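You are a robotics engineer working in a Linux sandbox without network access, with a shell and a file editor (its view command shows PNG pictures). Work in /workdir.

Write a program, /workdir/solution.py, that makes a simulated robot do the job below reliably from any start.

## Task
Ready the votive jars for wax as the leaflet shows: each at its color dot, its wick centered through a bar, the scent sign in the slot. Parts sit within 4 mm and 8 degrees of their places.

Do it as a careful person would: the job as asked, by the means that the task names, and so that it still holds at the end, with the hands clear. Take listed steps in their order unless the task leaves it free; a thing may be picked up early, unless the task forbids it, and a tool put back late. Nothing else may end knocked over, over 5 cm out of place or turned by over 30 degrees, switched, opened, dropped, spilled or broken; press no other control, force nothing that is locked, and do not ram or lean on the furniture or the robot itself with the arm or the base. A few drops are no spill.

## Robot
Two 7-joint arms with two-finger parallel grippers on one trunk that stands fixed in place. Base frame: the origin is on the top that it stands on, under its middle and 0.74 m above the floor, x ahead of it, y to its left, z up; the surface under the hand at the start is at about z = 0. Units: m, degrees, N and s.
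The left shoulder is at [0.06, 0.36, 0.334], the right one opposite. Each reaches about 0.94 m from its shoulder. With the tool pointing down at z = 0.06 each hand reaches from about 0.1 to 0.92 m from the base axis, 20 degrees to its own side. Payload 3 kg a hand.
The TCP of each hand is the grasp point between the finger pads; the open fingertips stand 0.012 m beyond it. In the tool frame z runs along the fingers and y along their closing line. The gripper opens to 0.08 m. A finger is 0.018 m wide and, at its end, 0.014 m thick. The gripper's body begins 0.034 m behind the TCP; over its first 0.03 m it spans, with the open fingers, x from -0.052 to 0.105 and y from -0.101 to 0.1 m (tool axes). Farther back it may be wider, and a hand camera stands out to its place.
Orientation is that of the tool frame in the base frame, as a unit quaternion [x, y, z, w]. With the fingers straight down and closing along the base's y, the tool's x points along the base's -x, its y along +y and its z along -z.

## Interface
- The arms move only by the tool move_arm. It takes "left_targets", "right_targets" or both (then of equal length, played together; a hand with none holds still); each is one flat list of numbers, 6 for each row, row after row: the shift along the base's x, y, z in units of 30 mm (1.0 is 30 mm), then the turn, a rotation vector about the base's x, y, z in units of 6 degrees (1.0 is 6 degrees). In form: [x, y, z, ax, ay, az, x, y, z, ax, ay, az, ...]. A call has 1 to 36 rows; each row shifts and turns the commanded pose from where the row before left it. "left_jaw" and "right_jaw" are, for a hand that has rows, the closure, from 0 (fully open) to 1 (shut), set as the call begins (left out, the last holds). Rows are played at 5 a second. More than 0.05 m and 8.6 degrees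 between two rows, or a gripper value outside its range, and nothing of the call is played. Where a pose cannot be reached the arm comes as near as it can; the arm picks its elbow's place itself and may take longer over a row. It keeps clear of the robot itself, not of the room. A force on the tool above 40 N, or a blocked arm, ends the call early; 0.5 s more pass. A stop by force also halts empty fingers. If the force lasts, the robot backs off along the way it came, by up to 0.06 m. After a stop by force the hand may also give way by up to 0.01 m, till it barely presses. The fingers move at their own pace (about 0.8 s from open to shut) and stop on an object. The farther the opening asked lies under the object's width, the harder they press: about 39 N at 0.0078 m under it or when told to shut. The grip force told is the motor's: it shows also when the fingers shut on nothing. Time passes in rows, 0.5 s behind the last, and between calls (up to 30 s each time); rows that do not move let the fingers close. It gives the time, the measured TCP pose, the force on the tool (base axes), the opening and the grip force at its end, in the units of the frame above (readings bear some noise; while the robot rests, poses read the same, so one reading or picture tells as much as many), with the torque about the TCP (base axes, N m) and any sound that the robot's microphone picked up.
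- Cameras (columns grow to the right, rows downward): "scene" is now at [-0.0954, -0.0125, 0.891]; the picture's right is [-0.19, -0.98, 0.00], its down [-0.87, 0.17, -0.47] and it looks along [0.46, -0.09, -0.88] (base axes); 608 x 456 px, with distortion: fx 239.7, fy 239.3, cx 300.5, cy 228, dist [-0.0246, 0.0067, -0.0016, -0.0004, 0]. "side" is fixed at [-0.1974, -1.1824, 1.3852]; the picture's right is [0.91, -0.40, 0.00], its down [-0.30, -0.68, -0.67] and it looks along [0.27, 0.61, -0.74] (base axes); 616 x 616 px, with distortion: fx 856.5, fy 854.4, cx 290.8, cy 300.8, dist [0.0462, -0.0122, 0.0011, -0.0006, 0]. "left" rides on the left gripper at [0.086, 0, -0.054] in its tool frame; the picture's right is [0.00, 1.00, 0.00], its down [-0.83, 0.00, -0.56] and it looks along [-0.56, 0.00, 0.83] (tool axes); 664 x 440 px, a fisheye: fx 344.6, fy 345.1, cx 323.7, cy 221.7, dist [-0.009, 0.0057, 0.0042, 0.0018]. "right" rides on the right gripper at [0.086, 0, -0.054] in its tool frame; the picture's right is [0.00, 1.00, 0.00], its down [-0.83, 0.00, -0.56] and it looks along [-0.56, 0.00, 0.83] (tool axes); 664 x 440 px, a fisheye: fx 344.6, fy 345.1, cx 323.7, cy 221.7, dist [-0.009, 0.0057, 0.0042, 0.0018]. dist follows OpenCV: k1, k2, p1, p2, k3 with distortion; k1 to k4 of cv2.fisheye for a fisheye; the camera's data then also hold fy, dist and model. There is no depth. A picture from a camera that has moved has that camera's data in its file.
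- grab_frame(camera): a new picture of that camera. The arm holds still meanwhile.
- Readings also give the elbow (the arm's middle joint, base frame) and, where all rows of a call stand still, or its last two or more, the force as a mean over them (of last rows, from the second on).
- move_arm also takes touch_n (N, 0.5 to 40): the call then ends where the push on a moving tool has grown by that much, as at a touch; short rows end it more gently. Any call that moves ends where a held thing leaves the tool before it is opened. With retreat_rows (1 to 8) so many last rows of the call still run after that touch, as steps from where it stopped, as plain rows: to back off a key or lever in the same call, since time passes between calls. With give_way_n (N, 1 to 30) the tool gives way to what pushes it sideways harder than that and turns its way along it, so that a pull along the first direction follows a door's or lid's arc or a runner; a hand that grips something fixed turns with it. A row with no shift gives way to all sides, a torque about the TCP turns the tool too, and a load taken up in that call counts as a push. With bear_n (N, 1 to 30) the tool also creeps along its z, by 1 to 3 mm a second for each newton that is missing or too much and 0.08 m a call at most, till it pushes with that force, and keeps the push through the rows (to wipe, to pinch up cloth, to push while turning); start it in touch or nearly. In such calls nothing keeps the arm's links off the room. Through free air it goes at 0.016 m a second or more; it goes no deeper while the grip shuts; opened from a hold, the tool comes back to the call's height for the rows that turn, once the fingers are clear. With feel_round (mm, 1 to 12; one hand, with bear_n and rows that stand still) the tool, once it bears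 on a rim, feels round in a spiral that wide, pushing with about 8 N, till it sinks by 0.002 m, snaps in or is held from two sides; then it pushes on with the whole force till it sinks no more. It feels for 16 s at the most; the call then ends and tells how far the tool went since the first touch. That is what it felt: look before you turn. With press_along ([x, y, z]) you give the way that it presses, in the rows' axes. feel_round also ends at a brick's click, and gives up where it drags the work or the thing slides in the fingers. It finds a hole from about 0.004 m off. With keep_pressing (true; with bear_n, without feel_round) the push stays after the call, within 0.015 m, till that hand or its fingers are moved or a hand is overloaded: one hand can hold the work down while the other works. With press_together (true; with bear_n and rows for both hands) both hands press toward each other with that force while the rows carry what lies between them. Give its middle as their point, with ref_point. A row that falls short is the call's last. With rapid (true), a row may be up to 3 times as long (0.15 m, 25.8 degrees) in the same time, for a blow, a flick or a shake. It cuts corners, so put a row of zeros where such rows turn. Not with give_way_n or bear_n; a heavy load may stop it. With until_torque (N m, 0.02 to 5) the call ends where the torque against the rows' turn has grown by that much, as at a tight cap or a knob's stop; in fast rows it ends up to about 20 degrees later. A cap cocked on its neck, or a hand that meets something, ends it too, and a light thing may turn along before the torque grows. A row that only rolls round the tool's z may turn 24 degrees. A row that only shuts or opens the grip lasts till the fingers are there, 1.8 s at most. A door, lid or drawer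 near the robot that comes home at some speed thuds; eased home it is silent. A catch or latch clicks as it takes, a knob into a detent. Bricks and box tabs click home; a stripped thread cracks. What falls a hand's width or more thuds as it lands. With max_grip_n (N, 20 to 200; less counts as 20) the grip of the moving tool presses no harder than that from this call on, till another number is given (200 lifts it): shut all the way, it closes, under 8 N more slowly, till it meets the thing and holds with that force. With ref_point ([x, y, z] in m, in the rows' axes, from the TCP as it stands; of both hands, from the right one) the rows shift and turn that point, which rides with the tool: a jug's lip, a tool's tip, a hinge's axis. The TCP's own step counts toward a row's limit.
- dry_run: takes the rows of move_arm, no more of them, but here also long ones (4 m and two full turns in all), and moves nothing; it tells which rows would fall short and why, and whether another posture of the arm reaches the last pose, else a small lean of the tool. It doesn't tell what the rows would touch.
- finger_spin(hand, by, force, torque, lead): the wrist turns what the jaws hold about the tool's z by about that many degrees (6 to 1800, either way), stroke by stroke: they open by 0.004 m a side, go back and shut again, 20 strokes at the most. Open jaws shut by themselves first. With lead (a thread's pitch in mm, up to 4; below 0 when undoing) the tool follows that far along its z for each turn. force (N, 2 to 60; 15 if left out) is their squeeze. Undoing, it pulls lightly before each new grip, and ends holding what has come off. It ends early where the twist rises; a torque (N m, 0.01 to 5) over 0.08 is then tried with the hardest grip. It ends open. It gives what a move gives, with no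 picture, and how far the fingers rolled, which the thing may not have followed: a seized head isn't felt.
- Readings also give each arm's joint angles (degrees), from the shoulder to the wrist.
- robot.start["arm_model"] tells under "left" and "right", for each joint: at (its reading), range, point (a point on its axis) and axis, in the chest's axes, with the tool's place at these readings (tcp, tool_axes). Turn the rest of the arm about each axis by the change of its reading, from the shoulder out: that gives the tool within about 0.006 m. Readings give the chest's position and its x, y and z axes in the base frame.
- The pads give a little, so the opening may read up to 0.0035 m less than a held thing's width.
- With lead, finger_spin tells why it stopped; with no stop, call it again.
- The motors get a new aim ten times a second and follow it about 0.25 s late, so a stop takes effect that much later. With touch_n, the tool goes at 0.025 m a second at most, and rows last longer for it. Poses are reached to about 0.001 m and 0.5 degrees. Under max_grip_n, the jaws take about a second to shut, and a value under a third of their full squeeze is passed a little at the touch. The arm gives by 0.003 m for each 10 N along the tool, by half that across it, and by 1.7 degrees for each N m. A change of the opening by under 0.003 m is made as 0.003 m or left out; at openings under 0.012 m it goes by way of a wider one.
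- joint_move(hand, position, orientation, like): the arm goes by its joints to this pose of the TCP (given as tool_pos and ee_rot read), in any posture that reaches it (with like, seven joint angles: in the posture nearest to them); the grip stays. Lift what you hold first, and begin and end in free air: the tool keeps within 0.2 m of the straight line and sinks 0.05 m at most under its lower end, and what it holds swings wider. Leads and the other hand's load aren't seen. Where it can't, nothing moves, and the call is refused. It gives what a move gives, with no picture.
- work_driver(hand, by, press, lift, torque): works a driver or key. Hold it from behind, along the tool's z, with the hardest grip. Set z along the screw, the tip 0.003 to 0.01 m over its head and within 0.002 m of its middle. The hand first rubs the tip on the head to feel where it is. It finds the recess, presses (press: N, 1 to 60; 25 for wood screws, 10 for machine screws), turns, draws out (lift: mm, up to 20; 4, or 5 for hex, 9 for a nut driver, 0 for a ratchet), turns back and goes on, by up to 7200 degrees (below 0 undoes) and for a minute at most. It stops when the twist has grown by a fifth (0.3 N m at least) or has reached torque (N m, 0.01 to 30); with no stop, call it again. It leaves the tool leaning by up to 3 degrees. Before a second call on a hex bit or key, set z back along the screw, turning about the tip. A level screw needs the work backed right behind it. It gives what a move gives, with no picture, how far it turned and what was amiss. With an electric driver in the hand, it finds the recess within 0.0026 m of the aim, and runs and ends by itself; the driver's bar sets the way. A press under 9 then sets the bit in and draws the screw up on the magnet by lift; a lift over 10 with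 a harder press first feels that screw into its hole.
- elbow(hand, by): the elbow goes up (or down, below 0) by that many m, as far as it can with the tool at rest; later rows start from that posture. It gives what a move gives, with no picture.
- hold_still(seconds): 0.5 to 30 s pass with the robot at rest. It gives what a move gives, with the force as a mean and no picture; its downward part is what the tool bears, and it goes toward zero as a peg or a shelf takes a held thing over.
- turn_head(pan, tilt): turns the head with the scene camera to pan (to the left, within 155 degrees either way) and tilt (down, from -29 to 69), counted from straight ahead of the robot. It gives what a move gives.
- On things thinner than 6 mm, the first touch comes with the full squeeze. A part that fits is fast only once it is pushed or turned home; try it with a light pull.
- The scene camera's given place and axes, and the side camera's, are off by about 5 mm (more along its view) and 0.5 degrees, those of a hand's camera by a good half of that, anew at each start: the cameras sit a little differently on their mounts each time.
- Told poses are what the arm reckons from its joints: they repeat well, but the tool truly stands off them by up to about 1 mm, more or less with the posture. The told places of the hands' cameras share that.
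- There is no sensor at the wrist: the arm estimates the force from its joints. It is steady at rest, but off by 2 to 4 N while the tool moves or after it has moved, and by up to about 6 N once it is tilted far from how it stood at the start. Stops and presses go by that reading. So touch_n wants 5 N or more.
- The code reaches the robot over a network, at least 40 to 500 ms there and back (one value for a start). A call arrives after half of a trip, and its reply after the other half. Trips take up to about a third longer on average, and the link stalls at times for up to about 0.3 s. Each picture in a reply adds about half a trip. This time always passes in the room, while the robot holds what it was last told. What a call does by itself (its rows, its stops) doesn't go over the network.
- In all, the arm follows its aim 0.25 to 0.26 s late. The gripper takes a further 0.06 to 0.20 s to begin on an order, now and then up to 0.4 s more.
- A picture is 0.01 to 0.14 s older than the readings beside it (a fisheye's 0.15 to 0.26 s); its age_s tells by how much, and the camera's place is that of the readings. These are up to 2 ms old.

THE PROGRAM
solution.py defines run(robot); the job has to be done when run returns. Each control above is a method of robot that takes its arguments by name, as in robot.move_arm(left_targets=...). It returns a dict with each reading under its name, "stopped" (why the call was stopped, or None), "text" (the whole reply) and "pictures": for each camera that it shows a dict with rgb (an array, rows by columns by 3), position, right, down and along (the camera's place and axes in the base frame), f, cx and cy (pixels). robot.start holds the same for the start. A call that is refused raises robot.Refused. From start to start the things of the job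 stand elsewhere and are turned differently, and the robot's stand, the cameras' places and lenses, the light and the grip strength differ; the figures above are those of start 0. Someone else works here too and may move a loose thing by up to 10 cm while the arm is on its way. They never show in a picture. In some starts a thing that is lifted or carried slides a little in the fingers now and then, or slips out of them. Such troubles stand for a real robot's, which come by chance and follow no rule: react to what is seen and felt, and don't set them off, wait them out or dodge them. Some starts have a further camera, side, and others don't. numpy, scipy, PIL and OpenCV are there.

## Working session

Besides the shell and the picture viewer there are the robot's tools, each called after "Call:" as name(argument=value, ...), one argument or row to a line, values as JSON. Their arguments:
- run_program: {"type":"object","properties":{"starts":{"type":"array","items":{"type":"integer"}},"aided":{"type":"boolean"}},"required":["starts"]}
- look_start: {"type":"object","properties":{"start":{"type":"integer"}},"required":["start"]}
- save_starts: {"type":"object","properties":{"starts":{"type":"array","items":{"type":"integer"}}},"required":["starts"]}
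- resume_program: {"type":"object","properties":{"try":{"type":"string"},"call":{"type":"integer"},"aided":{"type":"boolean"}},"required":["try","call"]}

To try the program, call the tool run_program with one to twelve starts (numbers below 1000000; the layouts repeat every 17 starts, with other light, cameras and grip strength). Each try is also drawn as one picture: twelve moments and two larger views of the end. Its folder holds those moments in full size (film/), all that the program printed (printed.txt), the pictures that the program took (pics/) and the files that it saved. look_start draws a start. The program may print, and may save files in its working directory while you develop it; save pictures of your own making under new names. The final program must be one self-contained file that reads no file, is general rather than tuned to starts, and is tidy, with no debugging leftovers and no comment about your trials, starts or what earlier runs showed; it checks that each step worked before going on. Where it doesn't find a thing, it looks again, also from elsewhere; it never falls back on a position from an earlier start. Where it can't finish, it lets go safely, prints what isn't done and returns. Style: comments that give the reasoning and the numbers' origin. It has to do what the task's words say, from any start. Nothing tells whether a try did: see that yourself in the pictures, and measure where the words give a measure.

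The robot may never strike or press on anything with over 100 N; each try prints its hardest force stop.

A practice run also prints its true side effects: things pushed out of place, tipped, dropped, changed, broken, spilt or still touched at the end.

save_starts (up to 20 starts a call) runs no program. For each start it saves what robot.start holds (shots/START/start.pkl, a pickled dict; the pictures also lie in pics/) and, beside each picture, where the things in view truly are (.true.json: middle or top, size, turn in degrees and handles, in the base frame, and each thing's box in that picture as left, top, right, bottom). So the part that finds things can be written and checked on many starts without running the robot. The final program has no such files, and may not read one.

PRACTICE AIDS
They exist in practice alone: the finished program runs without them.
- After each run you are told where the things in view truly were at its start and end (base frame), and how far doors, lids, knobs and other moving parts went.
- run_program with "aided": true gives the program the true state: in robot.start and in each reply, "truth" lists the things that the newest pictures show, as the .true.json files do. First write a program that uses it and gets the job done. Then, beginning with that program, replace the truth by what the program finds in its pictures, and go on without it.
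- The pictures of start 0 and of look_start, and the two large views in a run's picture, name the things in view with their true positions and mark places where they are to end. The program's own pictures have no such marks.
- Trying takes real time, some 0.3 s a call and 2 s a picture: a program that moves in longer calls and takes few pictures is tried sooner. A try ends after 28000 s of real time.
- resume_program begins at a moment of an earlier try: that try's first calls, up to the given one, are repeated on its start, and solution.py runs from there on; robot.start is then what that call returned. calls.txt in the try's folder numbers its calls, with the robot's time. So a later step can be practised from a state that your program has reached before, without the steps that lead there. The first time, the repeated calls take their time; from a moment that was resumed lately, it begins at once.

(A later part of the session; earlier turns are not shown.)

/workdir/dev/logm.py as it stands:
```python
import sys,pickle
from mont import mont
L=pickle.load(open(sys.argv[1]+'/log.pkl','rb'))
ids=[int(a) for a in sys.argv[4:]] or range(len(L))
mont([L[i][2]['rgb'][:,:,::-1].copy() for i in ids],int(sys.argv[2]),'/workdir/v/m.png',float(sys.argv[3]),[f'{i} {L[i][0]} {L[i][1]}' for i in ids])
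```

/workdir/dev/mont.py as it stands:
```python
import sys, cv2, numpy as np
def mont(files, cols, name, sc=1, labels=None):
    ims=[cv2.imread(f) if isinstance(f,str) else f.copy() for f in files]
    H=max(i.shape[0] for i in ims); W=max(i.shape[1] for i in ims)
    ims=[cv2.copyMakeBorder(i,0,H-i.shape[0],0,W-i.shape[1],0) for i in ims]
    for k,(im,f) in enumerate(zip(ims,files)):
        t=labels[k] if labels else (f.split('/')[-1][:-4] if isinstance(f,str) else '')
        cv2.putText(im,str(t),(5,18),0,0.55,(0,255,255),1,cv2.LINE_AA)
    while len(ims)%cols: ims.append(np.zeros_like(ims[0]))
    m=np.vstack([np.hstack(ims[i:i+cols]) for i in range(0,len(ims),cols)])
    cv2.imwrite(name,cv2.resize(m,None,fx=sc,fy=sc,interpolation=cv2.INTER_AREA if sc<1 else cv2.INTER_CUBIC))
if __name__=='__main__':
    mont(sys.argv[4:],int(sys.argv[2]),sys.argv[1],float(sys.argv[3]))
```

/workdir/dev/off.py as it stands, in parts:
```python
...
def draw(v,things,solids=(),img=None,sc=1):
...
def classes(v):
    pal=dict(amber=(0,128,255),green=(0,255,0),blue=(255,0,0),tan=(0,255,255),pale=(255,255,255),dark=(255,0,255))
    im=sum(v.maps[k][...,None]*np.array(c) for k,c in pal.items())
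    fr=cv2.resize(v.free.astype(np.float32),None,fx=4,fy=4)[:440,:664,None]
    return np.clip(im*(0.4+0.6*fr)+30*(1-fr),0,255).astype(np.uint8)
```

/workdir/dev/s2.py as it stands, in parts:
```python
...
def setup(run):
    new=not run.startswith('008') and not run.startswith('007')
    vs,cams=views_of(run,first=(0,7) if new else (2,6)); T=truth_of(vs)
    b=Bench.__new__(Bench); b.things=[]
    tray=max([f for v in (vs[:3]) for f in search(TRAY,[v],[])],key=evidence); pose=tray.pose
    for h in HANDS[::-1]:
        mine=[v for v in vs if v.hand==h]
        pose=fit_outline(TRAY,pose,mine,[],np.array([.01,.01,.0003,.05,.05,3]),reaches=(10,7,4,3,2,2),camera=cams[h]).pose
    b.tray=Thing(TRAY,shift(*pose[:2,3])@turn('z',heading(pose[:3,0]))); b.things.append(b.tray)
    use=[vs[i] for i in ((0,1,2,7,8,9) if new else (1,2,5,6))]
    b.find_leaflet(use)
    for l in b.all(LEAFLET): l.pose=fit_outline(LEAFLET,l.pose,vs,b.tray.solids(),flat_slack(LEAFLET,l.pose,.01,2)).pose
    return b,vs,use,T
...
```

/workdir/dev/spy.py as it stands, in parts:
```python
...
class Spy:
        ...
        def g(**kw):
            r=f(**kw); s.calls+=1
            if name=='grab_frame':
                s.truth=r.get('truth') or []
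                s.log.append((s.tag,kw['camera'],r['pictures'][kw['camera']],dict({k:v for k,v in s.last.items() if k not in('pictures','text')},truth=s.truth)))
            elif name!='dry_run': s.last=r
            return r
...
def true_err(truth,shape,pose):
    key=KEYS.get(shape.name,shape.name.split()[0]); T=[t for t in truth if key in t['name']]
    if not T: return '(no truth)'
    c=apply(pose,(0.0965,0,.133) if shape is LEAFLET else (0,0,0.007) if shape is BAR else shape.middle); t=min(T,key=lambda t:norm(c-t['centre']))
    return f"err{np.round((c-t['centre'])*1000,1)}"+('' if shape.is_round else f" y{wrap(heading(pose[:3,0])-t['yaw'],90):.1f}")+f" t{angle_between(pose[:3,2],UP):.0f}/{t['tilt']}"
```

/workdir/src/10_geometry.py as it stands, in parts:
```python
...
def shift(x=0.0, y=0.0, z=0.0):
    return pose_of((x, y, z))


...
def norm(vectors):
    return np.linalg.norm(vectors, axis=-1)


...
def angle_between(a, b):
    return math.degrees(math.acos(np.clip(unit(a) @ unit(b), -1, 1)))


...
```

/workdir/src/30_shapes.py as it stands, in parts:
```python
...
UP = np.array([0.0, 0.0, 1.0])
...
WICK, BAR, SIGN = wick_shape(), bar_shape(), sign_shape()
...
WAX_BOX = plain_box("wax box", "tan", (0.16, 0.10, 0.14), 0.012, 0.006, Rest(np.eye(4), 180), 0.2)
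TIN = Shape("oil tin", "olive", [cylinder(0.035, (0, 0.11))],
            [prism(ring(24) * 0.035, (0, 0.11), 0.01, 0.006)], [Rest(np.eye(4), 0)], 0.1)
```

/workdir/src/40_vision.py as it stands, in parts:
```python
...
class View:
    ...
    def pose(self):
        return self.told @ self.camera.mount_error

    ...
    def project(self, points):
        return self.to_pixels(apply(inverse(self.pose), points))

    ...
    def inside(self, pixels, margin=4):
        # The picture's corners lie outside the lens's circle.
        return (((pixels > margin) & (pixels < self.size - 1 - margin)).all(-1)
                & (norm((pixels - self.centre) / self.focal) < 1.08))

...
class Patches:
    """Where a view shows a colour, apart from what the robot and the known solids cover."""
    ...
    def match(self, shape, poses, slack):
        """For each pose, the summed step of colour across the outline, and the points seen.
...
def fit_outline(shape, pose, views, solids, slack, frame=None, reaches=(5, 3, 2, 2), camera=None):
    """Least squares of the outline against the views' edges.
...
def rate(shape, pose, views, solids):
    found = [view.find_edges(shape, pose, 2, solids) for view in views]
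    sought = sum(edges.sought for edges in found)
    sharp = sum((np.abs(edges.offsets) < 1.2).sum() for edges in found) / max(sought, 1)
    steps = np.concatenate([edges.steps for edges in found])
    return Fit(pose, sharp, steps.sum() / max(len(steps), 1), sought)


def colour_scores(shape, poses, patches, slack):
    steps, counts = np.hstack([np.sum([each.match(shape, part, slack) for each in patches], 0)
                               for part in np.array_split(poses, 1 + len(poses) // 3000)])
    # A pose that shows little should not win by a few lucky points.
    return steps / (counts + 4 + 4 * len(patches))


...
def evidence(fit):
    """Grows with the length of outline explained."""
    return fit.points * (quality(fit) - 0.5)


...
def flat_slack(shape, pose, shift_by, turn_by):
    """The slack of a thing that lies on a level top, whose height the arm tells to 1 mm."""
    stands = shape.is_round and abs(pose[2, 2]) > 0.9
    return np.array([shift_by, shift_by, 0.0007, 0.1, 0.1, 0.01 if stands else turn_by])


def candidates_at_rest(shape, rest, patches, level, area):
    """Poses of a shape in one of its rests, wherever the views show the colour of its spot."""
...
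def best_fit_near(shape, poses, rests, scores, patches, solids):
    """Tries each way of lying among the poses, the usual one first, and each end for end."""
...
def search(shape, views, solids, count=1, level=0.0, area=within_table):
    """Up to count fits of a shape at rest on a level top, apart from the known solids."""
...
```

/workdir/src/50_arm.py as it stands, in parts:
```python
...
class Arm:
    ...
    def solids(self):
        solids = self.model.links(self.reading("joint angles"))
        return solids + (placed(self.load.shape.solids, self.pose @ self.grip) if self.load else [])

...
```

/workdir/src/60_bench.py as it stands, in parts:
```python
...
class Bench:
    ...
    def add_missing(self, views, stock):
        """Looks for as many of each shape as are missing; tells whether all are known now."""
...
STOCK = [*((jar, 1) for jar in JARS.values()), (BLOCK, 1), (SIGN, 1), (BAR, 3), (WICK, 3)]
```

Call:
run_program(
  starts=[2,3,4],
  aided=true,
)

```text
start 2: the program crashed; ended at 122 s after 74 calls; force stops 0; side effects: none; picture: runs/012_start2/film.png
truly, at the start (base frame, m): amber votive jar middle [0.186, -0.054, 0.031], turned 157.0 degrees; tabbed wick middle [0.301, -0.397, 0.045], turned -78.0 degrees; wick bar middle [0.387, -0.343, 0.007], turned 148.0 degrees; green votive jar middle [0.314, 0.146, 0.031], turned -28.0 degrees; tabbed wick middle [0.262, -0.275, 0.045], turned -93.0 degrees; wick bar middle [0.384, -0.405, 0.007], turned -8.0 degrees; blue votive jar middle [0.223, 0.276, 0.031], turned 103.0 degrees; tabbed wick middle [0.337, -0.509, 0.045], turned -98.0 degrees; wick bar middle [0.407, -0.526, 0.007], turned 62.0 degrees; scent sign middle [0.509, -0.395, 0.038], turned -96.0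 degrees; leaflet middle [0.644, -0.032, 0.133], turned -91.0 degrees; sign block middle [0.509, -0.395, 0.013], turned -96.0 degrees; scent oil tin middle [0.699, -0.62, 0.055], turned 0.0 degrees; soy wax box middle [0.689, 0.38, 0.07], turned -84.0 degrees
truly, at the end (base frame, m): amber votive jar middle [0.186, -0.054, 0.031], turned 157.0 degrees; tabbed wick middle [0.301, -0.397, 0.045], turned -78.0 degrees; wick bar middle [0.387, -0.343, 0.007], turned 148.0 degrees; green votive jar middle [0.314, 0.146, 0.031], turned -28.0 degrees; tabbed wick middle [0.262, -0.275, 0.045], turned -93.0 degrees; wick bar middle [0.384, -0.405, 0.007], turned -8.0 degrees; blue votive jar middle [0.223, 0.276, 0.031], turned 103.0 degrees; tabbed wick middle [0.337, -0.509, 0.045], turned -98.0 degrees; wick bar middle [0.407, -0.526, 0.007], turned 62.0 degrees; scent sign middle [0.509, -0.395, 0.038], turned -96.0 degrees; sign block middle [0.509, -0.395, 0.013], turned -96.0 degrees
Traceback (most recent call last):
  File "solution.py", line 1857, in run
    job.work()
    ~~~~~~~~^^
  File "solution.py", line 1811, in work
    self.bench.find_lost()
    ~~~~~~~~~~~~~~~~~~~~^^
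  File "solution.py", line 1426, in find_lost
    self.add_missing(views, STOCK)
    ~~~~~~~~~~~~~~~~^^^^^^^^^^^^^^
  File "solution.py", line 1348, in add_missing
    fits = fits or search(shape, views, self.solids(), missing)
                   ~~~~~~^^^^^^^^^^^^^^^^^^^^^^^^^^^^^^^^^^^^^^
  File "solution.py", line 914, in search
    groups = [candidates_at_rest(shape, rest, spots, level, area) for rest in shape.rests]
              ~~~~~~~~~~~~~~~~~~^^^^^^^^^^^^^^^^^^^^^^^^^^^^^^^^^
  File "solution.py", line 873, in candidates_at_rest
    places, cell = np.vstack(places), max(0.005, shape.spot_size / 10)
                   ~~~~~~~~~^^^^^^^^
ValueError: need at least one array to concatenate

start 3: the program ran to its end; ended at 628 s after 459 calls; force stops 0; side effects: scent sign is still touched; picture: runs/012_start3/film.png
truly, at the start (base frame, m): amber votive jar middle [0.2, 0.231, 0.031], turned 97.0 degrees; tabbed wick middle [0.266, -0.172, 0.045], turned -83.0 degrees; wick bar middle [0.348, -0.226, 0.007], turned 19.0 degrees; green votive jar middle [0.535, 0.245, 0.031], turned 94.0 degrees; tabbed wick middle [0.21, -0.3, 0.045], turned -118.0 degrees; wick bar middle [0.354, -0.309, 0.007], turned 13.0 degrees; blue votive jar middle [0.438, 0.325, 0.031], turned 43.0 degrees; tabbed wick middle [0.263, -0.235, 0.045], turned -86.0 degrees; wick bar middle [0.467, -0.413, 0.007], turned -9.0 degrees; scent sign middle [0.458, -0.292, 0.038], turned -70.0 degrees; scent oil tin middle [0.699, -0.52, 0.055], turned 0.0 degrees; sign block middle [0.458, -0.292, 0.013], turned -70.0 degrees; leaflet middle [0.625, -0.106, 0.133], turned -96.0 degrees; soy wax box middle [0.689, 0.48, 0.07], turned -84.0 degrees
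truly, at the end (base frame, m): amber votive jar middle [0.349, 0.08, 0.041], turned 116.0 degrees; tabbed wick middle [0.349, 0.079, 0.063], turned -83.0 degrees; wick bar middle [0.349, 0.08, 0.075], turned -180.0 degrees; green votive jar middle [0.349, -0.02, 0.041], turned 94.0 degrees; tabbed wick middle [0.349, -0.119, 0.063], turned -127.0 degrees; wick bar middle [0.35, -0.12, 0.075], turned 0.0 degrees; blue votive jar middle [0.35, -0.12, 0.041], turned 30.0 degrees; tabbed wick middle [0.349, -0.02, 0.063], turned -68.0 degrees; wick bar middle [0.35, -0.02, 0.075], turned 0.0 degrees; scent sign middle [0.314, -0.241, 0.324], turned 180.0 degrees; sign block middle [0.458, -0.292, 0.013], turned -70.0 degrees; leaflet middle [0.625, -0.106, 0.133], turned -96.0 degrees

start 4: the program ran to its end; ended at 657 s after 446 calls; force stops 0; side effects: none; picture: runs/012_start4/film.png
truly, at the start (base frame, m): amber votive jar middle [0.233, 0.163, 0.031], turned -153.0 degrees; tabbed wick middle [0.229, -0.251, 0.045], turned -54.0 degrees; wick bar middle [0.354, -0.253, 0.007], turned -5.0 degrees; green votive jar middle [0.441, 0.281, 0.031], turned -145.0 degrees; tabbed wick middle [0.171, -0.226, 0.045], turned -71.0 degrees; wick bar middle [0.332, -0.348, 0.007], turned 12.0 degrees; blue votive jar middle [0.257, 0.293, 0.031], turned -28.0 degrees; tabbed wick middle [0.331, -0.397, 0.045], turned -124.0 degrees; wick bar middle [0.547, -0.39, 0.007], turned 177.0 degrees; scent sign middle [0.463, -0.292, 0.038], turned -88.0 degrees; leaflet middle [0.595, 0.003, 0.133], turned -98.0 degrees; sign block middle [0.463, -0.292, 0.013], turned -88.0 degrees; scent oil tin middle [0.699, -0.52, 0.055], turned 0.0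 degrees
truly, at the end (base frame, m): amber votive jar middle [0.35, 0.08, 0.041], turned -92.0 degrees; tabbed wick middle [0.35, -0.12, 0.063], turned -53.0 degrees; wick bar middle [0.354, -0.253, 0.007], turned -5.0 degrees; green votive jar middle [0.35, -0.02, 0.041], turned -146.0 degrees; tabbed wick middle [0.171, -0.226, 0.045], turned -71.0 degrees; wick bar middle [0.332, -0.348, 0.007], turned 12.0 degrees; blue votive jar middle [0.349, -0.12, 0.041], turned -13.0 degrees; tabbed wick middle [0.349, 0.08, 0.063], turned -128.0 degrees; wick bar middle [0.547, -0.39, 0.007], turned 177.0 degrees; scent sign middle [0.463, -0.292, 0.038], turned -88.0 degrees; sign block middle [0.463, -0.292, 0.013], turned -88.0 degrees
```

```bash
cd /workdir; cat runs/012_start2/notes.txt; echo; grep -n -E "plan|TROUBLE|noway|END|SLID|later" runs/012_start3/notes.txt | cut -c1-200; tail -30 runs/012_start3/notes.txt | cut -c1-200
```

```text
[64 p13 80s cpu37] later wick [ 0.3361 -0.51 0.046 ] 0.61
[64 p13 80s cpu40] later wick [ 0.3003 -0.3988 0.044 ] 0.54
[64 p13 80s cpu40] later wick [ 0.2501 -0.3134 0.006 ] inf
[64 p13 80s cpu42] plan wick 6.14 left [ 0.2501 -0.3133 0.0174 -106.2179 -14.588 -0.1065] -> [ 0.2248 -0.2083 0.01 ]
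[69 p14 114s cpu42] refit wick err[-10.3 -35.1 -38.7] t96/0 s0.58c0.38n52 s0.69c0.38n52
[69 p14 114s cpu42] refit bar err[ 0.4 -1.6 0.4] y-0.2 t0/0 s0.93c0.74n72 
[69 p14 114s cpu42] refit bar err[-0.4 0.3 0.9] y-0.5 t0/0 s0.99c0.59n70 
[69 p14 114s cpu42] refit bar err[-1.3 0.4 1.2] y-0.3 t0/0 s0.91c0.71n69 
[73 p15 120s cpu42] refit wick err[-10.3 -35.1 -38.7] t96/0 s0.35c0.10n52 

1:[64 p13 77s cpu41] later wick [ 0.2656 -0.1719 0.0449] 0.2
2:[64 p13 77s cpu44] later wick [ 0.2624 -0.2351 0.0443] 0.18
3:[64 p13 77s cpu46] later wick [ 0.2088 -0.3003 0.0443] 0.48
4:[64 p13 77s cpu47] later bar [ 0.3537 -0.3087 0.0099] 0.72
5:[64 p13 77s cpu48] later bar [ 0.3475 -0.2257 0.0097] 1.08
6:[64 p13 77s cpu48] later bar [ 0.467 -0.4123 0.0096] 1.52
7:[64 p13 77s cpu49] later sign [ 0.4581 -0.2919 0.0381] 2.4
8:[64 p13 77s cpu51] plan green jar 0.07 left [ 0.5339 0.2456 0.0511 -15.0022 14.9894 -0.0931] -> [ 0.3491 -0.0193 0.01 ]
19:[88 p18 139s cpu53] plan blue jar 0.09 left [ 0.438 0.3262 0.0509 0.0269 15.1998 -0.0355] -> [ 0.3491 -0.1193 0.01 ]
31:[112 p23 172s cpu55] plan amber jar 0.54 right [ 0.1987 0.2329 0.0488 0.04 14.8999 -0.097 ] -> [0.3491 0.0807 0.01 ]
42:[138 p28 210s cpu61] plan wick 0.34 right [ 0.2656 -0.172 0.0809 75.0325 29.9042 -0.0474] -> [0.3491 0.0807 0.018 ]
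58:[162 p33 246s cpu65] plan wick 0.5 right [ 0.2625 -0.2348 0.0803 29.9559 29.8504 0.1007] -> [ 0.3491 -0.0193 0.018 ]
73:[186 p38 281s cpu68] plan wick 0.88 left [ 0.2086 -0.3  0.0803 -165.0534 -30.0119 -0.0798] -> [ 0.3491 -0.1193 0.018 ]
77:[202 p41 306s cpu69] load wick err[-3.1 0.1 -3.2] t1/0 s0.64c0.11n45 s0.72c0.19n43 SLID [-0.3 0.2 2.1 -0.5 -1.1 0.3] 0.0033
78:[206 p42 311s cpu69] load wick err[-0.8 0.2 1.5] t3/1 s0.61c0.27n44 s0.87c0.29n45 SLID [-1.9 0.6 -3.9 0.3 3.1 -0.2] 0.0033
86:[219 p44 327s cpu71] plan wick 0.19 left [ 0.3536 -0.1186 0.0998 -59.9571 0.008 -0.0132] -> [ 0.3491 -0.1193 0.018 ]
92:[233 p47 347s cpu71] load wick err[-0.3 1.7 3.1] t1/1 s0.44c0.28n45 s0.77c0.34n47 SLID [ 3. 0.2 -2. -0.4 1.7 -0. ] 0.003
100:[246 p49 363s cpu74] plan bar 0.72 left [ 0.3532 -0.3087 0.0223 13.2261 -0.0747 -0.0393] -> [ 0.3491 -0.1193 0.068 ]
114:[270 p54 396s cpu76] plan bar 1.09 left [ 0.3113 -0.238  0.0188 -160.9852 15.0148 0.0707] -> [0.3491 0.0807 0.068 ]
126:[294 p59 433s cpu78] plan bar 1.61 right [ 0.4946 -0.4159 0.0187 -8.8934 14.9299 -0.1374] -> [ 0.3491 -0.0193 0.068 ]
138:[320 p64 471s cpu81] plan sign 2.01 right [ 0.4481 -0.2616 0.072 109.4592 14.9585 0.1005] -> [ 0.4074 -0.0193 0.008 ]
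142:[333 p67 487s cpu81] load sign err[-0.3 -0.8 9.3] y-0.6 t3/0 s0.55c1.00n33 s0.91c0.89n65 SLID [ 1.3 0.2 -7.1 -0.5 3.4 0.3] 0.0041
173:[381 p73 527s cpu83] TROUBLE the sign stops 19 mm above its place
174:[381 p73 527s cpu84] plan sign 0.98 right [ 0.4079 0.0139 0.096 89.6384 15.006 -0.0295] -> [ 0.4074 -0.0193 0.008 ]
175:[381 p73 527s cpu86] noway the right hand has no free way
176:[381 p73 527s cpu86] plan sign 0.99 right [ 0.4078 0.0049 0.096 89.6384 15.006 -0.0295] -> [ 0.4074 -0.0193 0.008 ]
177:[381 p73 527s cpu88] noway the right hand has no free way
178:[381 p73 527s cpu88] plan sign 1.38 left [ 0.4075 -0.0502 0.096 -90.3769 14.994 0.0295] -> [ 0.4074 -0.0193 0.008 ]
180:[388 p74 543s cpu89] plan sign 1.36 left [ 0.4076 -0.0616 0.0826 -90.4797 25.9219 0.5114] -> [ 0.4074 -0.0193 0.008 ]
191:[459 p90 628s cpu98] later sign [ 0.5604 -0.8244 0.0011] inf
192:[459 p90 628s cpu99] TROUBLE no arm has a way to take the next part
193:[459 p90 628s cpu100] TROUBLE no arm has a way to take the next part
194:[459 p90 628s cpu100] END ['amber jar at its dot', 'blue jar at its dot', 'wick in the blue jar', 'sign in the slot']
[370 p72 518s cpu83] entry [-0.1 0.1 20.4]
[371 p72 519s cpu83] entry [ 0.2 0.3 19.5]
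[372 p72 520s cpu83] down [ 0.5 0.3 19.6] stopped in row 2 (right hand): the force on the to [0.5, -0.4, 1.9]
[377 p73 523s cpu83] load sign err[-0.3 -0.1 6.2] y-0.4 t0/0 s0.91c0.86n65 s0.95c0.77n65 [-0. -0. -0. 0.1 0.1 0. ] 0.0041
[377 p73 523s cpu83] tray s1.00c0.79n57 [-0.6 -0.1 0.4]
[378 p73 524s cpu83] entry [ 0.2 -1. 20. ]
[379 p73 525s cpu83] entry [ 0.1 -0. 19.6]
[380 p73 526s cpu83] down [ 0.2 -0. 19.3] stopped in row 2 (right hand): the force on the to [0.1, 0.0, 1.3]
[381 p73 527s cpu83] TROUBLE the sign stops 19 mm above its place
[381 p73 527s cpu84] plan sign 0.98 right [ 0.4079 0.0139 0.096 89.6384 15.006 -0.0295] -> [ 0.4074 -0.0193 0.008 ]
[381 p73 527s cpu86] noway the right hand has no free way
[381 p73 527s cpu86] plan sign 0.99 right [ 0.4078 0.0049 0.096 89.6384 15.006 -0.0295] -> [ 0.4074 -0.0193 0.008 ]
[381 p73 527s cpu88] noway the right hand has no free way
[381 p73 527s cpu88] plan sign 1.38 left [ 0.4075 -0.0502 0.096 -90.3769 14.994 0.0295] -> [ 0.4074 -0.0193 0.008 ]
[388 p74 543s cpu88] refit sign err[ 88.5 335.3 -443.6] y-0.3 t11/18 s0.48c0.57n44 s0.70c0.70n74
[388 p74 543s cpu89] plan sign 1.36 left [ 0.4076 -0.0616 0.0826 -90.4797 25.9219 0.5114] -> [ 0.4074 -0.0193 0.008 ]
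[393 p75 547s cpu89] refit sign err[ 89.1 336.3 -443.8] y-0.2 t11/18 s0.59c0.59n44 
[396 p76 551s cpu89] refit sign err[ 89.1 336.3 -443.8] y-0.2 t11/18 s0.36c0.56n74 
[405 p78 561s cpu90] refit amber jar err[-2.5 3.9 3.4] t13/0 s0.83c0.15n149 s0.95c0.36n166
[405 p78 561s cpu90] refit green jar err[-0.1 1. 0.3] t0/0 s0.89c0.57n177 
[405 p78 561s cpu90] refit blue jar err[-2.9 -3.2 1.5] t14/0 s0.84c0.33n134 s0.93c0.43n158
[405 p78 561s cpu90] refit bar err[-0.2 0.9 0.2] y0.4 t0/0 s0.97c0.89n119 
[405 p78 561s cpu90] refit bar err[-0.9 0.7 0.2] y-0.1 t0/0 s0.99c0.95n111 
[405 p78 561s cpu91] refit bar err[-0.5 1. 0.6] y0.2 t0/0 s0.99c0.94n130 
[405 p78 561s cpu91] refit wick err[-1.5 0.5 -0. ] t1/0 s0.88c0.49n48 s0.97c0.60n38
[405 p78 561s cpu91] refit wick err[-1.9 2.2 -0.1] t3/0 s0.63c-0.05n41 s0.64c0.37n42
[459 p90 628s cpu98] later sign [ 0.5604 -0.8244 0.0011] inf
[459 p90 628s cpu99] TROUBLE no arm has a way to take the next part
[459 p90 628s cpu100] TROUBLE no arm has a way to take the next part
[459 p90 628s cpu100] END ['amber jar at its dot', 'blue jar at its dot', 'wick in the blue jar', 'sign in the slot']
```

```bash
cd /workdir; grep -n -E "plan|TROUBLE|noway|END|SLID|later" runs/012_start4/notes.txt | cut -c1-200; tail -20 runs/012_start4/notes.txt | cut -c1-200
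```

```text
1:[64 p13 82s cpu33] later wick [ 0.1705 -0.2262 0.0444] 0.42
2:[64 p13 82s cpu36] later wick [ 0.3303 -0.3976 0.0453] 0.59
3:[64 p13 82s cpu36] later wick [ 0.2131 -0.2845 -0.0014] inf
4:[64 p13 82s cpu38] later bar [ 0.3319 -0.3472 0.0097] 1.3
5:[64 p13 82s cpu39] later bar [ 0.3538 -0.2528 0.0097] 1.29
6:[64 p13 82s cpu40] later bar [ 0.5467 -0.3902 0.0099] 1.04
7:[64 p13 82s cpu40] later sign [ 0.4626 -0.2918 0.0383] 2.63
8:[64 p13 82s cpu43] plan green jar 0.07 left [ 0.4407 0.2821 0.0514 -14.9359 15.1077 -0.1984] -> [ 0.3495 -0.0192 0.01 ]
20:[89 p18 145s cpu45] plan amber jar 0.32 left [ 0.2332 0.164 0.0507 -45.0634 30.1354 0.1483] -> [0.3495 0.0808 0.01 ]
25:[101 p21 161s cpu45] load amber jar err[0.3 1.1 0.3] t0/0 s0.54c0.79n100 s0.98c0.78n91 SLID [-0.6 1.2 -0.3 -0. -0.2 -0. ] 0.0526
32:[112 p23 176s cpu46] plan blue jar 0.5 right [ 0.2578 0.2943 0.0502 30.0122 14.8805 -0.0907] -> [ 0.3494 -0.1192 0.01 ]
43:[137 p28 215s cpu52] plan wick 0.33 right [ 0.3302 -0.3975 0.0813 -15.0424 29.9264 0.0585] -> [0.3495 0.0808 0.018 ]
52:[150 p31 232s cpu58] plan wick 0.33 right [ 0.3307 -0.398 0.0813 -15.0606 29.8893 0.095 ] -> [0.3495 0.0808 0.018 ]
67:[174 p36 274s cpu62] plan wick 0.62 right [ 0.2289 -0.2506 0.0824 30.0352 45.1877 -0.0537] -> [ 0.3494 -0.1192 0.018 ]
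74:[190 p40 297s cpu63] load wick err[-0.9 -0.9 5.1] t0/0 s0.50c0.00n2 s0.67c0.00n6 SLID [ 1.5 0.1 -1. 0. -0.2 0. ] 0.0023
83:[286 p60 429s cpu84] TROUBLE not all parts were found
84:[366 p77 543s cpu102] TROUBLE not all parts were found
85:[446 p94 657s cpu120] TROUBLE not all parts were found
86:[446 p94 657s cpu120] END ['wick in the green jar', 'wick in the blue jar', 'bar on the amber jar', 'bar on the green jar', 'bar on the blue jar', 'sign in the slot']
[174 p36 274s cpu62] plan wick 0.62 right [ 0.2289 -0.2506 0.0824 30.0352 45.1877 -0.0537] -> [ 0.3494 -0.1192 0.018 ]
[179 p37 282s cpu62] refit wick err[0.4 0.2 1.6] t0/0 s0.89c0.49n53 
[179 p37 282s cpu62] refit bar err[0.3 0.9 1.6] y0.1 t2/0 s0.97c0.88n70 
[179 p37 282s cpu62] refit wick err[-0.2 0.1 -0.7] t0/0 s0.78c0.77n54 
[182 p38 286s cpu62] refit wick err[-0.4 -0.1 2.7] t1/0 s0.89c0.67n53 s1.00c0.66n53
[183 p38 289s cpu62] held [ 1.8 0. 0.2 0. -1. 0. ] 0.0023
[186 p39 292s cpu63] load wick err[-0.5 -0.1 3.3] t1/0 s0.50c0.00n2 s0.50c0.00n6 [-0.1 0. -0.1 0. 0. 0. ] 0.0023
[190 p40 297s cpu63] load wick err[-0.9 -0.9 5.1] t0/0 s0.50c0.00n2 s0.67c0.00n6 SLID [ 1.5 0.1 -1. 0. -0.2 0. ] 0.0023
[190 p40 297s cpu63] tray s1.00c0.97n107 [ 0.1 -0.5 1.1]
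[191 p40 298s cpu63] entry [ 0.1 0.5 62.1]
[192 p40 299s cpu63] entry [ 0. 0.6 58.6]
[193 p40 304s cpu63] down [0.8 0.5 3.6] stopped in row 21 (right hand): the force on the t [1.0, 0.0, 1.6]
[198 p41 310s cpu63] refit wick err[-0.5 0.2 1.1] t0/0 s0.76c-0.17n34 s0.94c-0.02n34
[206 p43 318s cpu64] refit green jar err[0.3 1. 0.2] t0/0 s0.87c0.58n181 
[206 p43 318s cpu64] refit blue jar err[0.6 0.5 0.7] t0/0 s0.92c0.61n216 
[206 p43 318s cpu64] refit bar err[ 0.3 -1.3 1.5] y-0.2 t14/0 s0.76c0.91n70 s1.00c0.94n70
[286 p60 429s cpu84] TROUBLE not all parts were found
[366 p77 543s cpu102] TROUBLE not all parts were found
[446 p94 657s cpu120] TROUBLE not all parts were found
[446 p94 657s cpu120] END ['wick in the green jar', 'wick in the blue jar', 'bar on the amber jar', 'bar on the green jar', 'bar on the blue jar', 'sign in the slot']
```

```bash
cd /workdir; sed -n 138,162p runs/012_start3/notes.txt | cut -c1-220; python3 dev/logm.py runs/012_start3 3 0.8 65 66 67 68 69 73
```

```text
[320 p64 471s cpu81] plan sign 2.01 right [ 0.4481 -0.2616 0.072 109.4592 14.9585 0.1005] -> [ 0.4074 -0.0193 0.008 ]
[325 p65 476s cpu81] refit sign err[-0.3 -0. 0. ] y-0.0 t0/0 s1.00c0.98n44 
[329 p66 481s cpu81] refit sign err[-0.2 -0.4 -0. ] y-0.3 t0/0 s0.89c1.00n44 
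[330 p66 484s cpu81] held [ 0.7 0. -0.4 -0. -0.1 0. ] 0.0041
[333 p67 487s cpu81] load sign err[-0.3 -0.8 9.3] y-0.6 t3/0 s0.55c1.00n33 s0.91c0.89n65 SLID [ 1.3 0.2 -7.1 -0.5 3.4 0.3] 0.0041
[337 p68 492s cpu82] load sign err[-1.5 -1.1 9.5] y-0.6 t1/3 s0.88c0.81n65 s0.86c0.82n65 [-0. 0.1 0.1 -0.6 0.6 -0. ] 0.0041
[337 p68 492s cpu82] tray s1.00c0.77n55 [-0.4 -0.1 0.5]
[338 p68 493s cpu82] entry [-0.7 1.1 21. ]
[339 p68 494s cpu82] entry [ 0.8 1. 20.2]
[340 p68 495s cpu82] down [ 1.1 -0.2 20. ] stopped in row 2 (right hand): the force on the to [0.9, -0.2, 0.4]
[345 p69 498s cpu82] load sign err[-1. 0.3 7.2] y0.0 t1/1 s0.94c0.87n65 s0.98c0.87n65 [-0. 0.1 0. -0.1 1. -0.3] 0.0041
[345 p69 498s cpu82] tray s1.00c0.83n56 [-0.4 -0.2 0.5]
[346 p69 500s cpu82] entry [-0.1 -0.5 20.2]
[347 p69 500s cpu82] entry [ 0.3 -0.2 19.9]
[348 p69 502s cpu82] down [ 0.6 0.1 19.9] stopped in row 3 (right hand): the force on the to [0.8, 0.1, 1.9]
[353 p70 505s cpu82] load sign err[-1.2 -0. 5.8] y0.3 t1/1 s0.89c0.86n65 s0.95c0.86n65 [ 0.3 0.1 0. 0.1 1.2 -0.1] 0.0041
[353 p70 505s cpu82] tray s1.00c0.79n54 [-0.6 -0.2 0.2]
[354 p70 506s cpu82] entry [ 0.7 -0.1 20.5]
[355 p70 507s cpu82] entry [ 0.4 0.1 20. ]
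[356 p70 508s cpu82] down [-0.1 -0.1 19.9] stopped in row 3 (right hand): the force on the to [1.6, -0.8, -1.0]
[361 p71 511s cpu83] load sign err[-0.5 0.5 6.2] y-0.1 t0/0 s0.89c0.85n65 s0.95c0.83n65 [-0.2 0. -0.1 0.1 0.5 -0. ] 0.0041
[361 p71 511s cpu83] tray s1.00c0.78n57 [-0.5 0. 0.4]
[362 p71 512s cpu83] entry [-0.7 -0.9 20.4]
[363 p71 513s cpu83] entry [ 0.9 -0. 19.6]
[364 p71 514s cpu83] down [ 0.9 0.1 19.7] stopped in row 2 (right hand): the force on the to [1.2, -1.3, 1.2]
```

View /workdir/v/m.png

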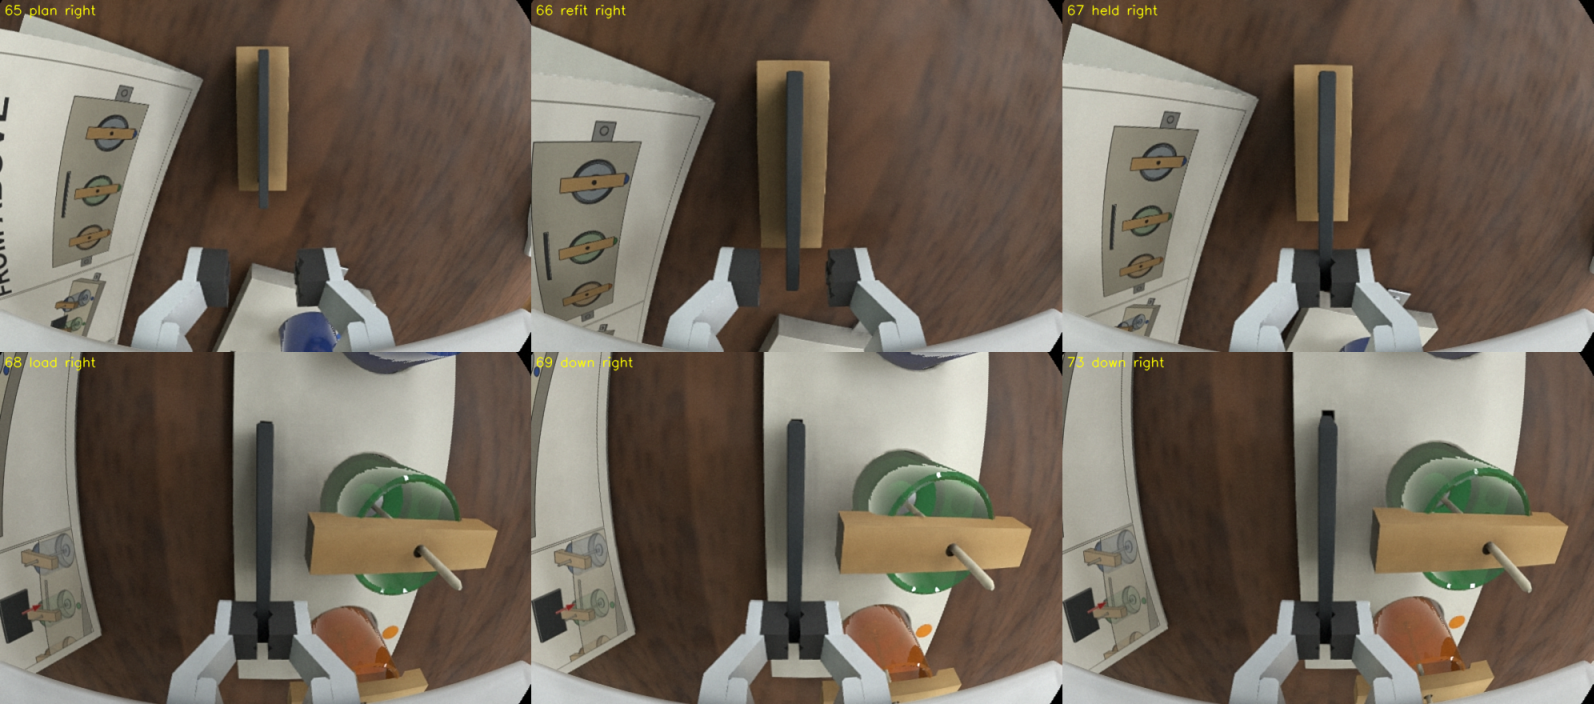

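```bash
cd /workdir/dev; cat > s4.py <<'E'
# wick search details in a run's survey
from s2 import *
def note(*a): pass
run=sys.argv[1]; xy=np.array([float(sys.argv[2]),float(sys.argv[3]),0.03])
b,vs,use,T=setup(run); vs=vs[:14]
b.add_missing(use,[(WAX_BOX,1),(TIN,1)]+STOCK[:-1])
fits=search(WICK,use,b.solids(),5)
for f in fits: print(true_err(T,WICK,f.pose),f.pose[:3,3],f's{f.sharp:.2f} c{f.colour:.2f} n{f.points} e{evidence(f):.0f}')
p=shift(*xy[:2]); f=fit_outline(WICK,p,use,b.solids(),flat_slack(WICK,p,.003,3)); print('true',f[1:],evidence(f))
ims=[]
for v in use:
    c=v.project(xy[None])[0].astype(int)
    if not v.inside(c): continue
    print([ '%.2f'%x for x in rate(WICK,f.pose,[v],b.solids())[1:]])
    for im in (draw(v,[(WICK,g.pose) for g in fits],b.solids()),classes(v)):
        im=cv2.copyMakeBorder(im,80,80,80,80,0)
        ims.append(cv2.resize(im[c[1]:c[1]+160,c[0]:c[0]+160],None,fx=2.2,fy=2.2,interpolation=cv2.INTER_CUBIC))
mont(ims,4,'../v/m.png',1,[str(i) for i in range(len(ims))])
E
sed -i 's/vs,cams=views_of(run,first=(0,7) if new else (2,6)); T=truth_of(vs)/vs,cams=views_of(run,first=(0,7) if new else (2,6)); vs=vs[:14]; T=truth_of(vs)/' s2.py
python3 s4.py 012_start2 0.262 -0.275
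```

```text
Traceback (most recent call last):
  File "/workdir/dev/s4.py", line 6, in <module>
    b.add_missing(use,[(WAX_BOX,1),(TIN,1)]+STOCK[:-1])
    ~~~~~~~~~~~~~^^^^^^^^^^^^^^^^^^^^^^^^^^^^^^^^^^^^^^
  File "<string>", line 1350, in add_missing
AttributeError: 'Bench' object has no attribute 'known_ys'
```

View /workdir/v/m.png

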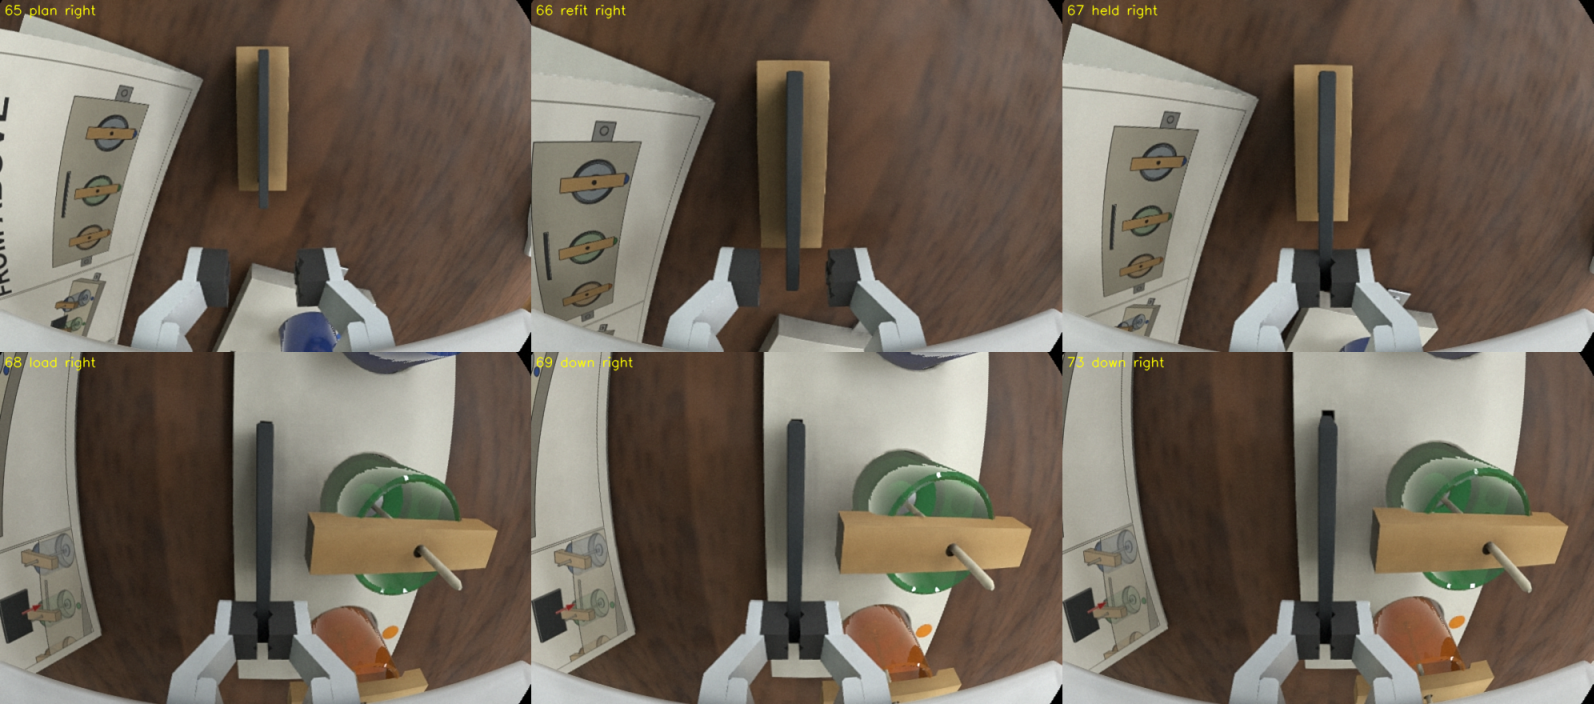

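```bash
cd /workdir/dev; sed -i 's/b=Bench.__new__(Bench); b.things=\[\]/b=Bench.__new__(Bench); b.things=[]; b.known_ys=[]/' s2.py; python3 s4.py 012_start2 0.262 -0.275
```

```text
err[-0.6 -1.7  0.6] t0/0 [ 0.301 -0.399  0.001] s0.97 c0.49 n212 e152
err[-0.9 -1.1  1.3] t0/0 [ 0.336 -0.51   0.001] s0.98 c0.64 n186 e148
err[-12.  -38.8 -39.4] t95/0 [ 0.262 -0.271  0.01 ] s0.60 c0.37 n191 e55
true (np.float64(0.9359605911330049), np.float32(0.7047794), 203) 160.03510773181915
['0.98', '0.74', '54.00']
['0.88', '0.70', '42.00']
['0.91', '0.74', '53.00']
['0.96', '0.65', '54.00']
```

View /workdir/v/m.png

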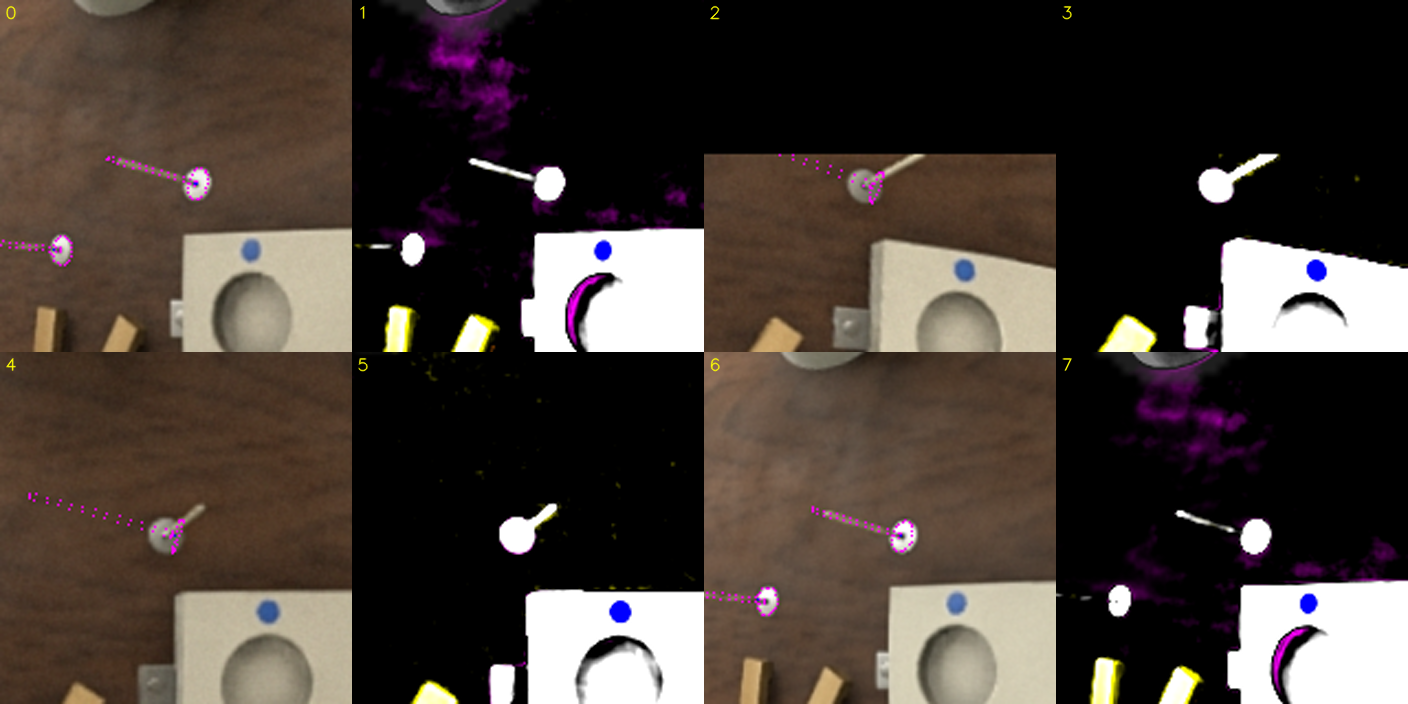

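```bash
cd /workdir/dev; cat > s5.py <<'E'
from s2 import *
def note(*a): pass
run=sys.argv[1]; xy=np.array([float(sys.argv[2]),float(sys.argv[3]),0.0])
b,vs,use,T=setup(run)
b.add_missing(use,[(WAX_BOX,1),(TIN,1)]+STOCK[:-1])
spots=[Patches(v,'pale',b.solids()) for v in use]
for r in WICK.rests:
    P=candidates_at_rest(WICK,r,spots,0,within_table); P=P[norm(P[:,:2,3]-xy[:2])<0.02]
    s=colour_scores(WICK,P,spots,0.004); print(len(P),np.sort(s)[::-1][:5],P[s.argmax()][:3,3])
print(colour_scores(WICK,shift(*xy)[None],spots,0.004))
for e in spots: print(e.match(WICK,shift(*xy)[None],0.004))
E
python3 s5.py 012_start2 0.262 -0.275;python3 s5.py 012_start4 0.229 -0.251
```

```text
28 [0.593 0.574 0.559 0.556 0.508] [ 0.265 -0.275  0.   ]
31 [0.561 0.553 0.467 0.444 0.444] [ 0.262 -0.267  0.01 ]
[0.556]
(array([19.908]), array([27.]))
(array([16.287]), array([24.]))
(array([19.026]), array([27.]))
(array([18.699]), array([27.]))
(array([0.]), array([0.]))
(array([0.]), array([0.]))
31 [0.549 0.539 0.536 0.535 0.52 ] [ 0.23  -0.255  0.   ]
65 [0.592 0.582 0.569 0.499 0.445] [ 0.237 -0.241  0.01 ]
[0.533]
(array([19.624]), array([27.]))
(array([5.]), array([6.]))
(array([17.561]), array([26.]))
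(array([16.623]), array([27.]))
(array([0.]), array([0.]))
(array([7.799]), array([11.]))
```

```bash
cd /workdir/dev; cat >> s5.py <<'E'
import off
g=best_fit_near.__globals__
orig=g['fit_outline']
def spy(shape,pose,*a,**k):
    f=orig(shape,pose,*a,**k)
    if norm(pose[:2,3]-xy[:2])<0.06: print(' fit',pose[:3,3],'%.0f'%angle_between(pose[:3,2],UP),'->',f.pose[:3,3],'%.0f'%angle_between(f.pose[:3,2],UP),np.round(f[1:],2))
    return f
g['fit_outline']=spy
search(WICK,use,b.solids(),3)
E
python3 s5.py 012_start2 0.262 -0.275 | tail -n +10;python3 s5.py 012_start4 0.229 -0.251 | tail -n +10
```

```text
 fit [ 0.263 -0.267  0.01 ] 95 -> [ 0.262 -0.271  0.01 ] 95 [  0.6    0.37 191.  ]
 fit [ 0.262 -0.271  0.01 ] 95 -> [ 0.263 -0.27   0.011] 102 [  0.64   0.4  191.  ]
 fit [ 0.263 -0.267  0.012] 100 -> [ 0.263 -0.27   0.011] 102 [  0.64   0.41 191.  ]
 fit [ 0.228 -0.25  -0.   ] 0 -> [ 0.228 -0.251 -0.   ] 0 [  0.96   0.69 173.  ]
 fit [ 0.231 -0.241  0.008] 95 -> [ 0.231 -0.245  0.008] 95 [  0.64   0.33 170.  ]
 fit [ 0.231 -0.245  0.008] 95 -> [ 0.231 -0.245  0.011] 105 [  0.77   0.46 165.  ]
 fit [ 0.232 -0.243  0.006] 95 -> [ 0.231 -0.245  0.011] 105 [  0.76   0.46 167.  ]
```

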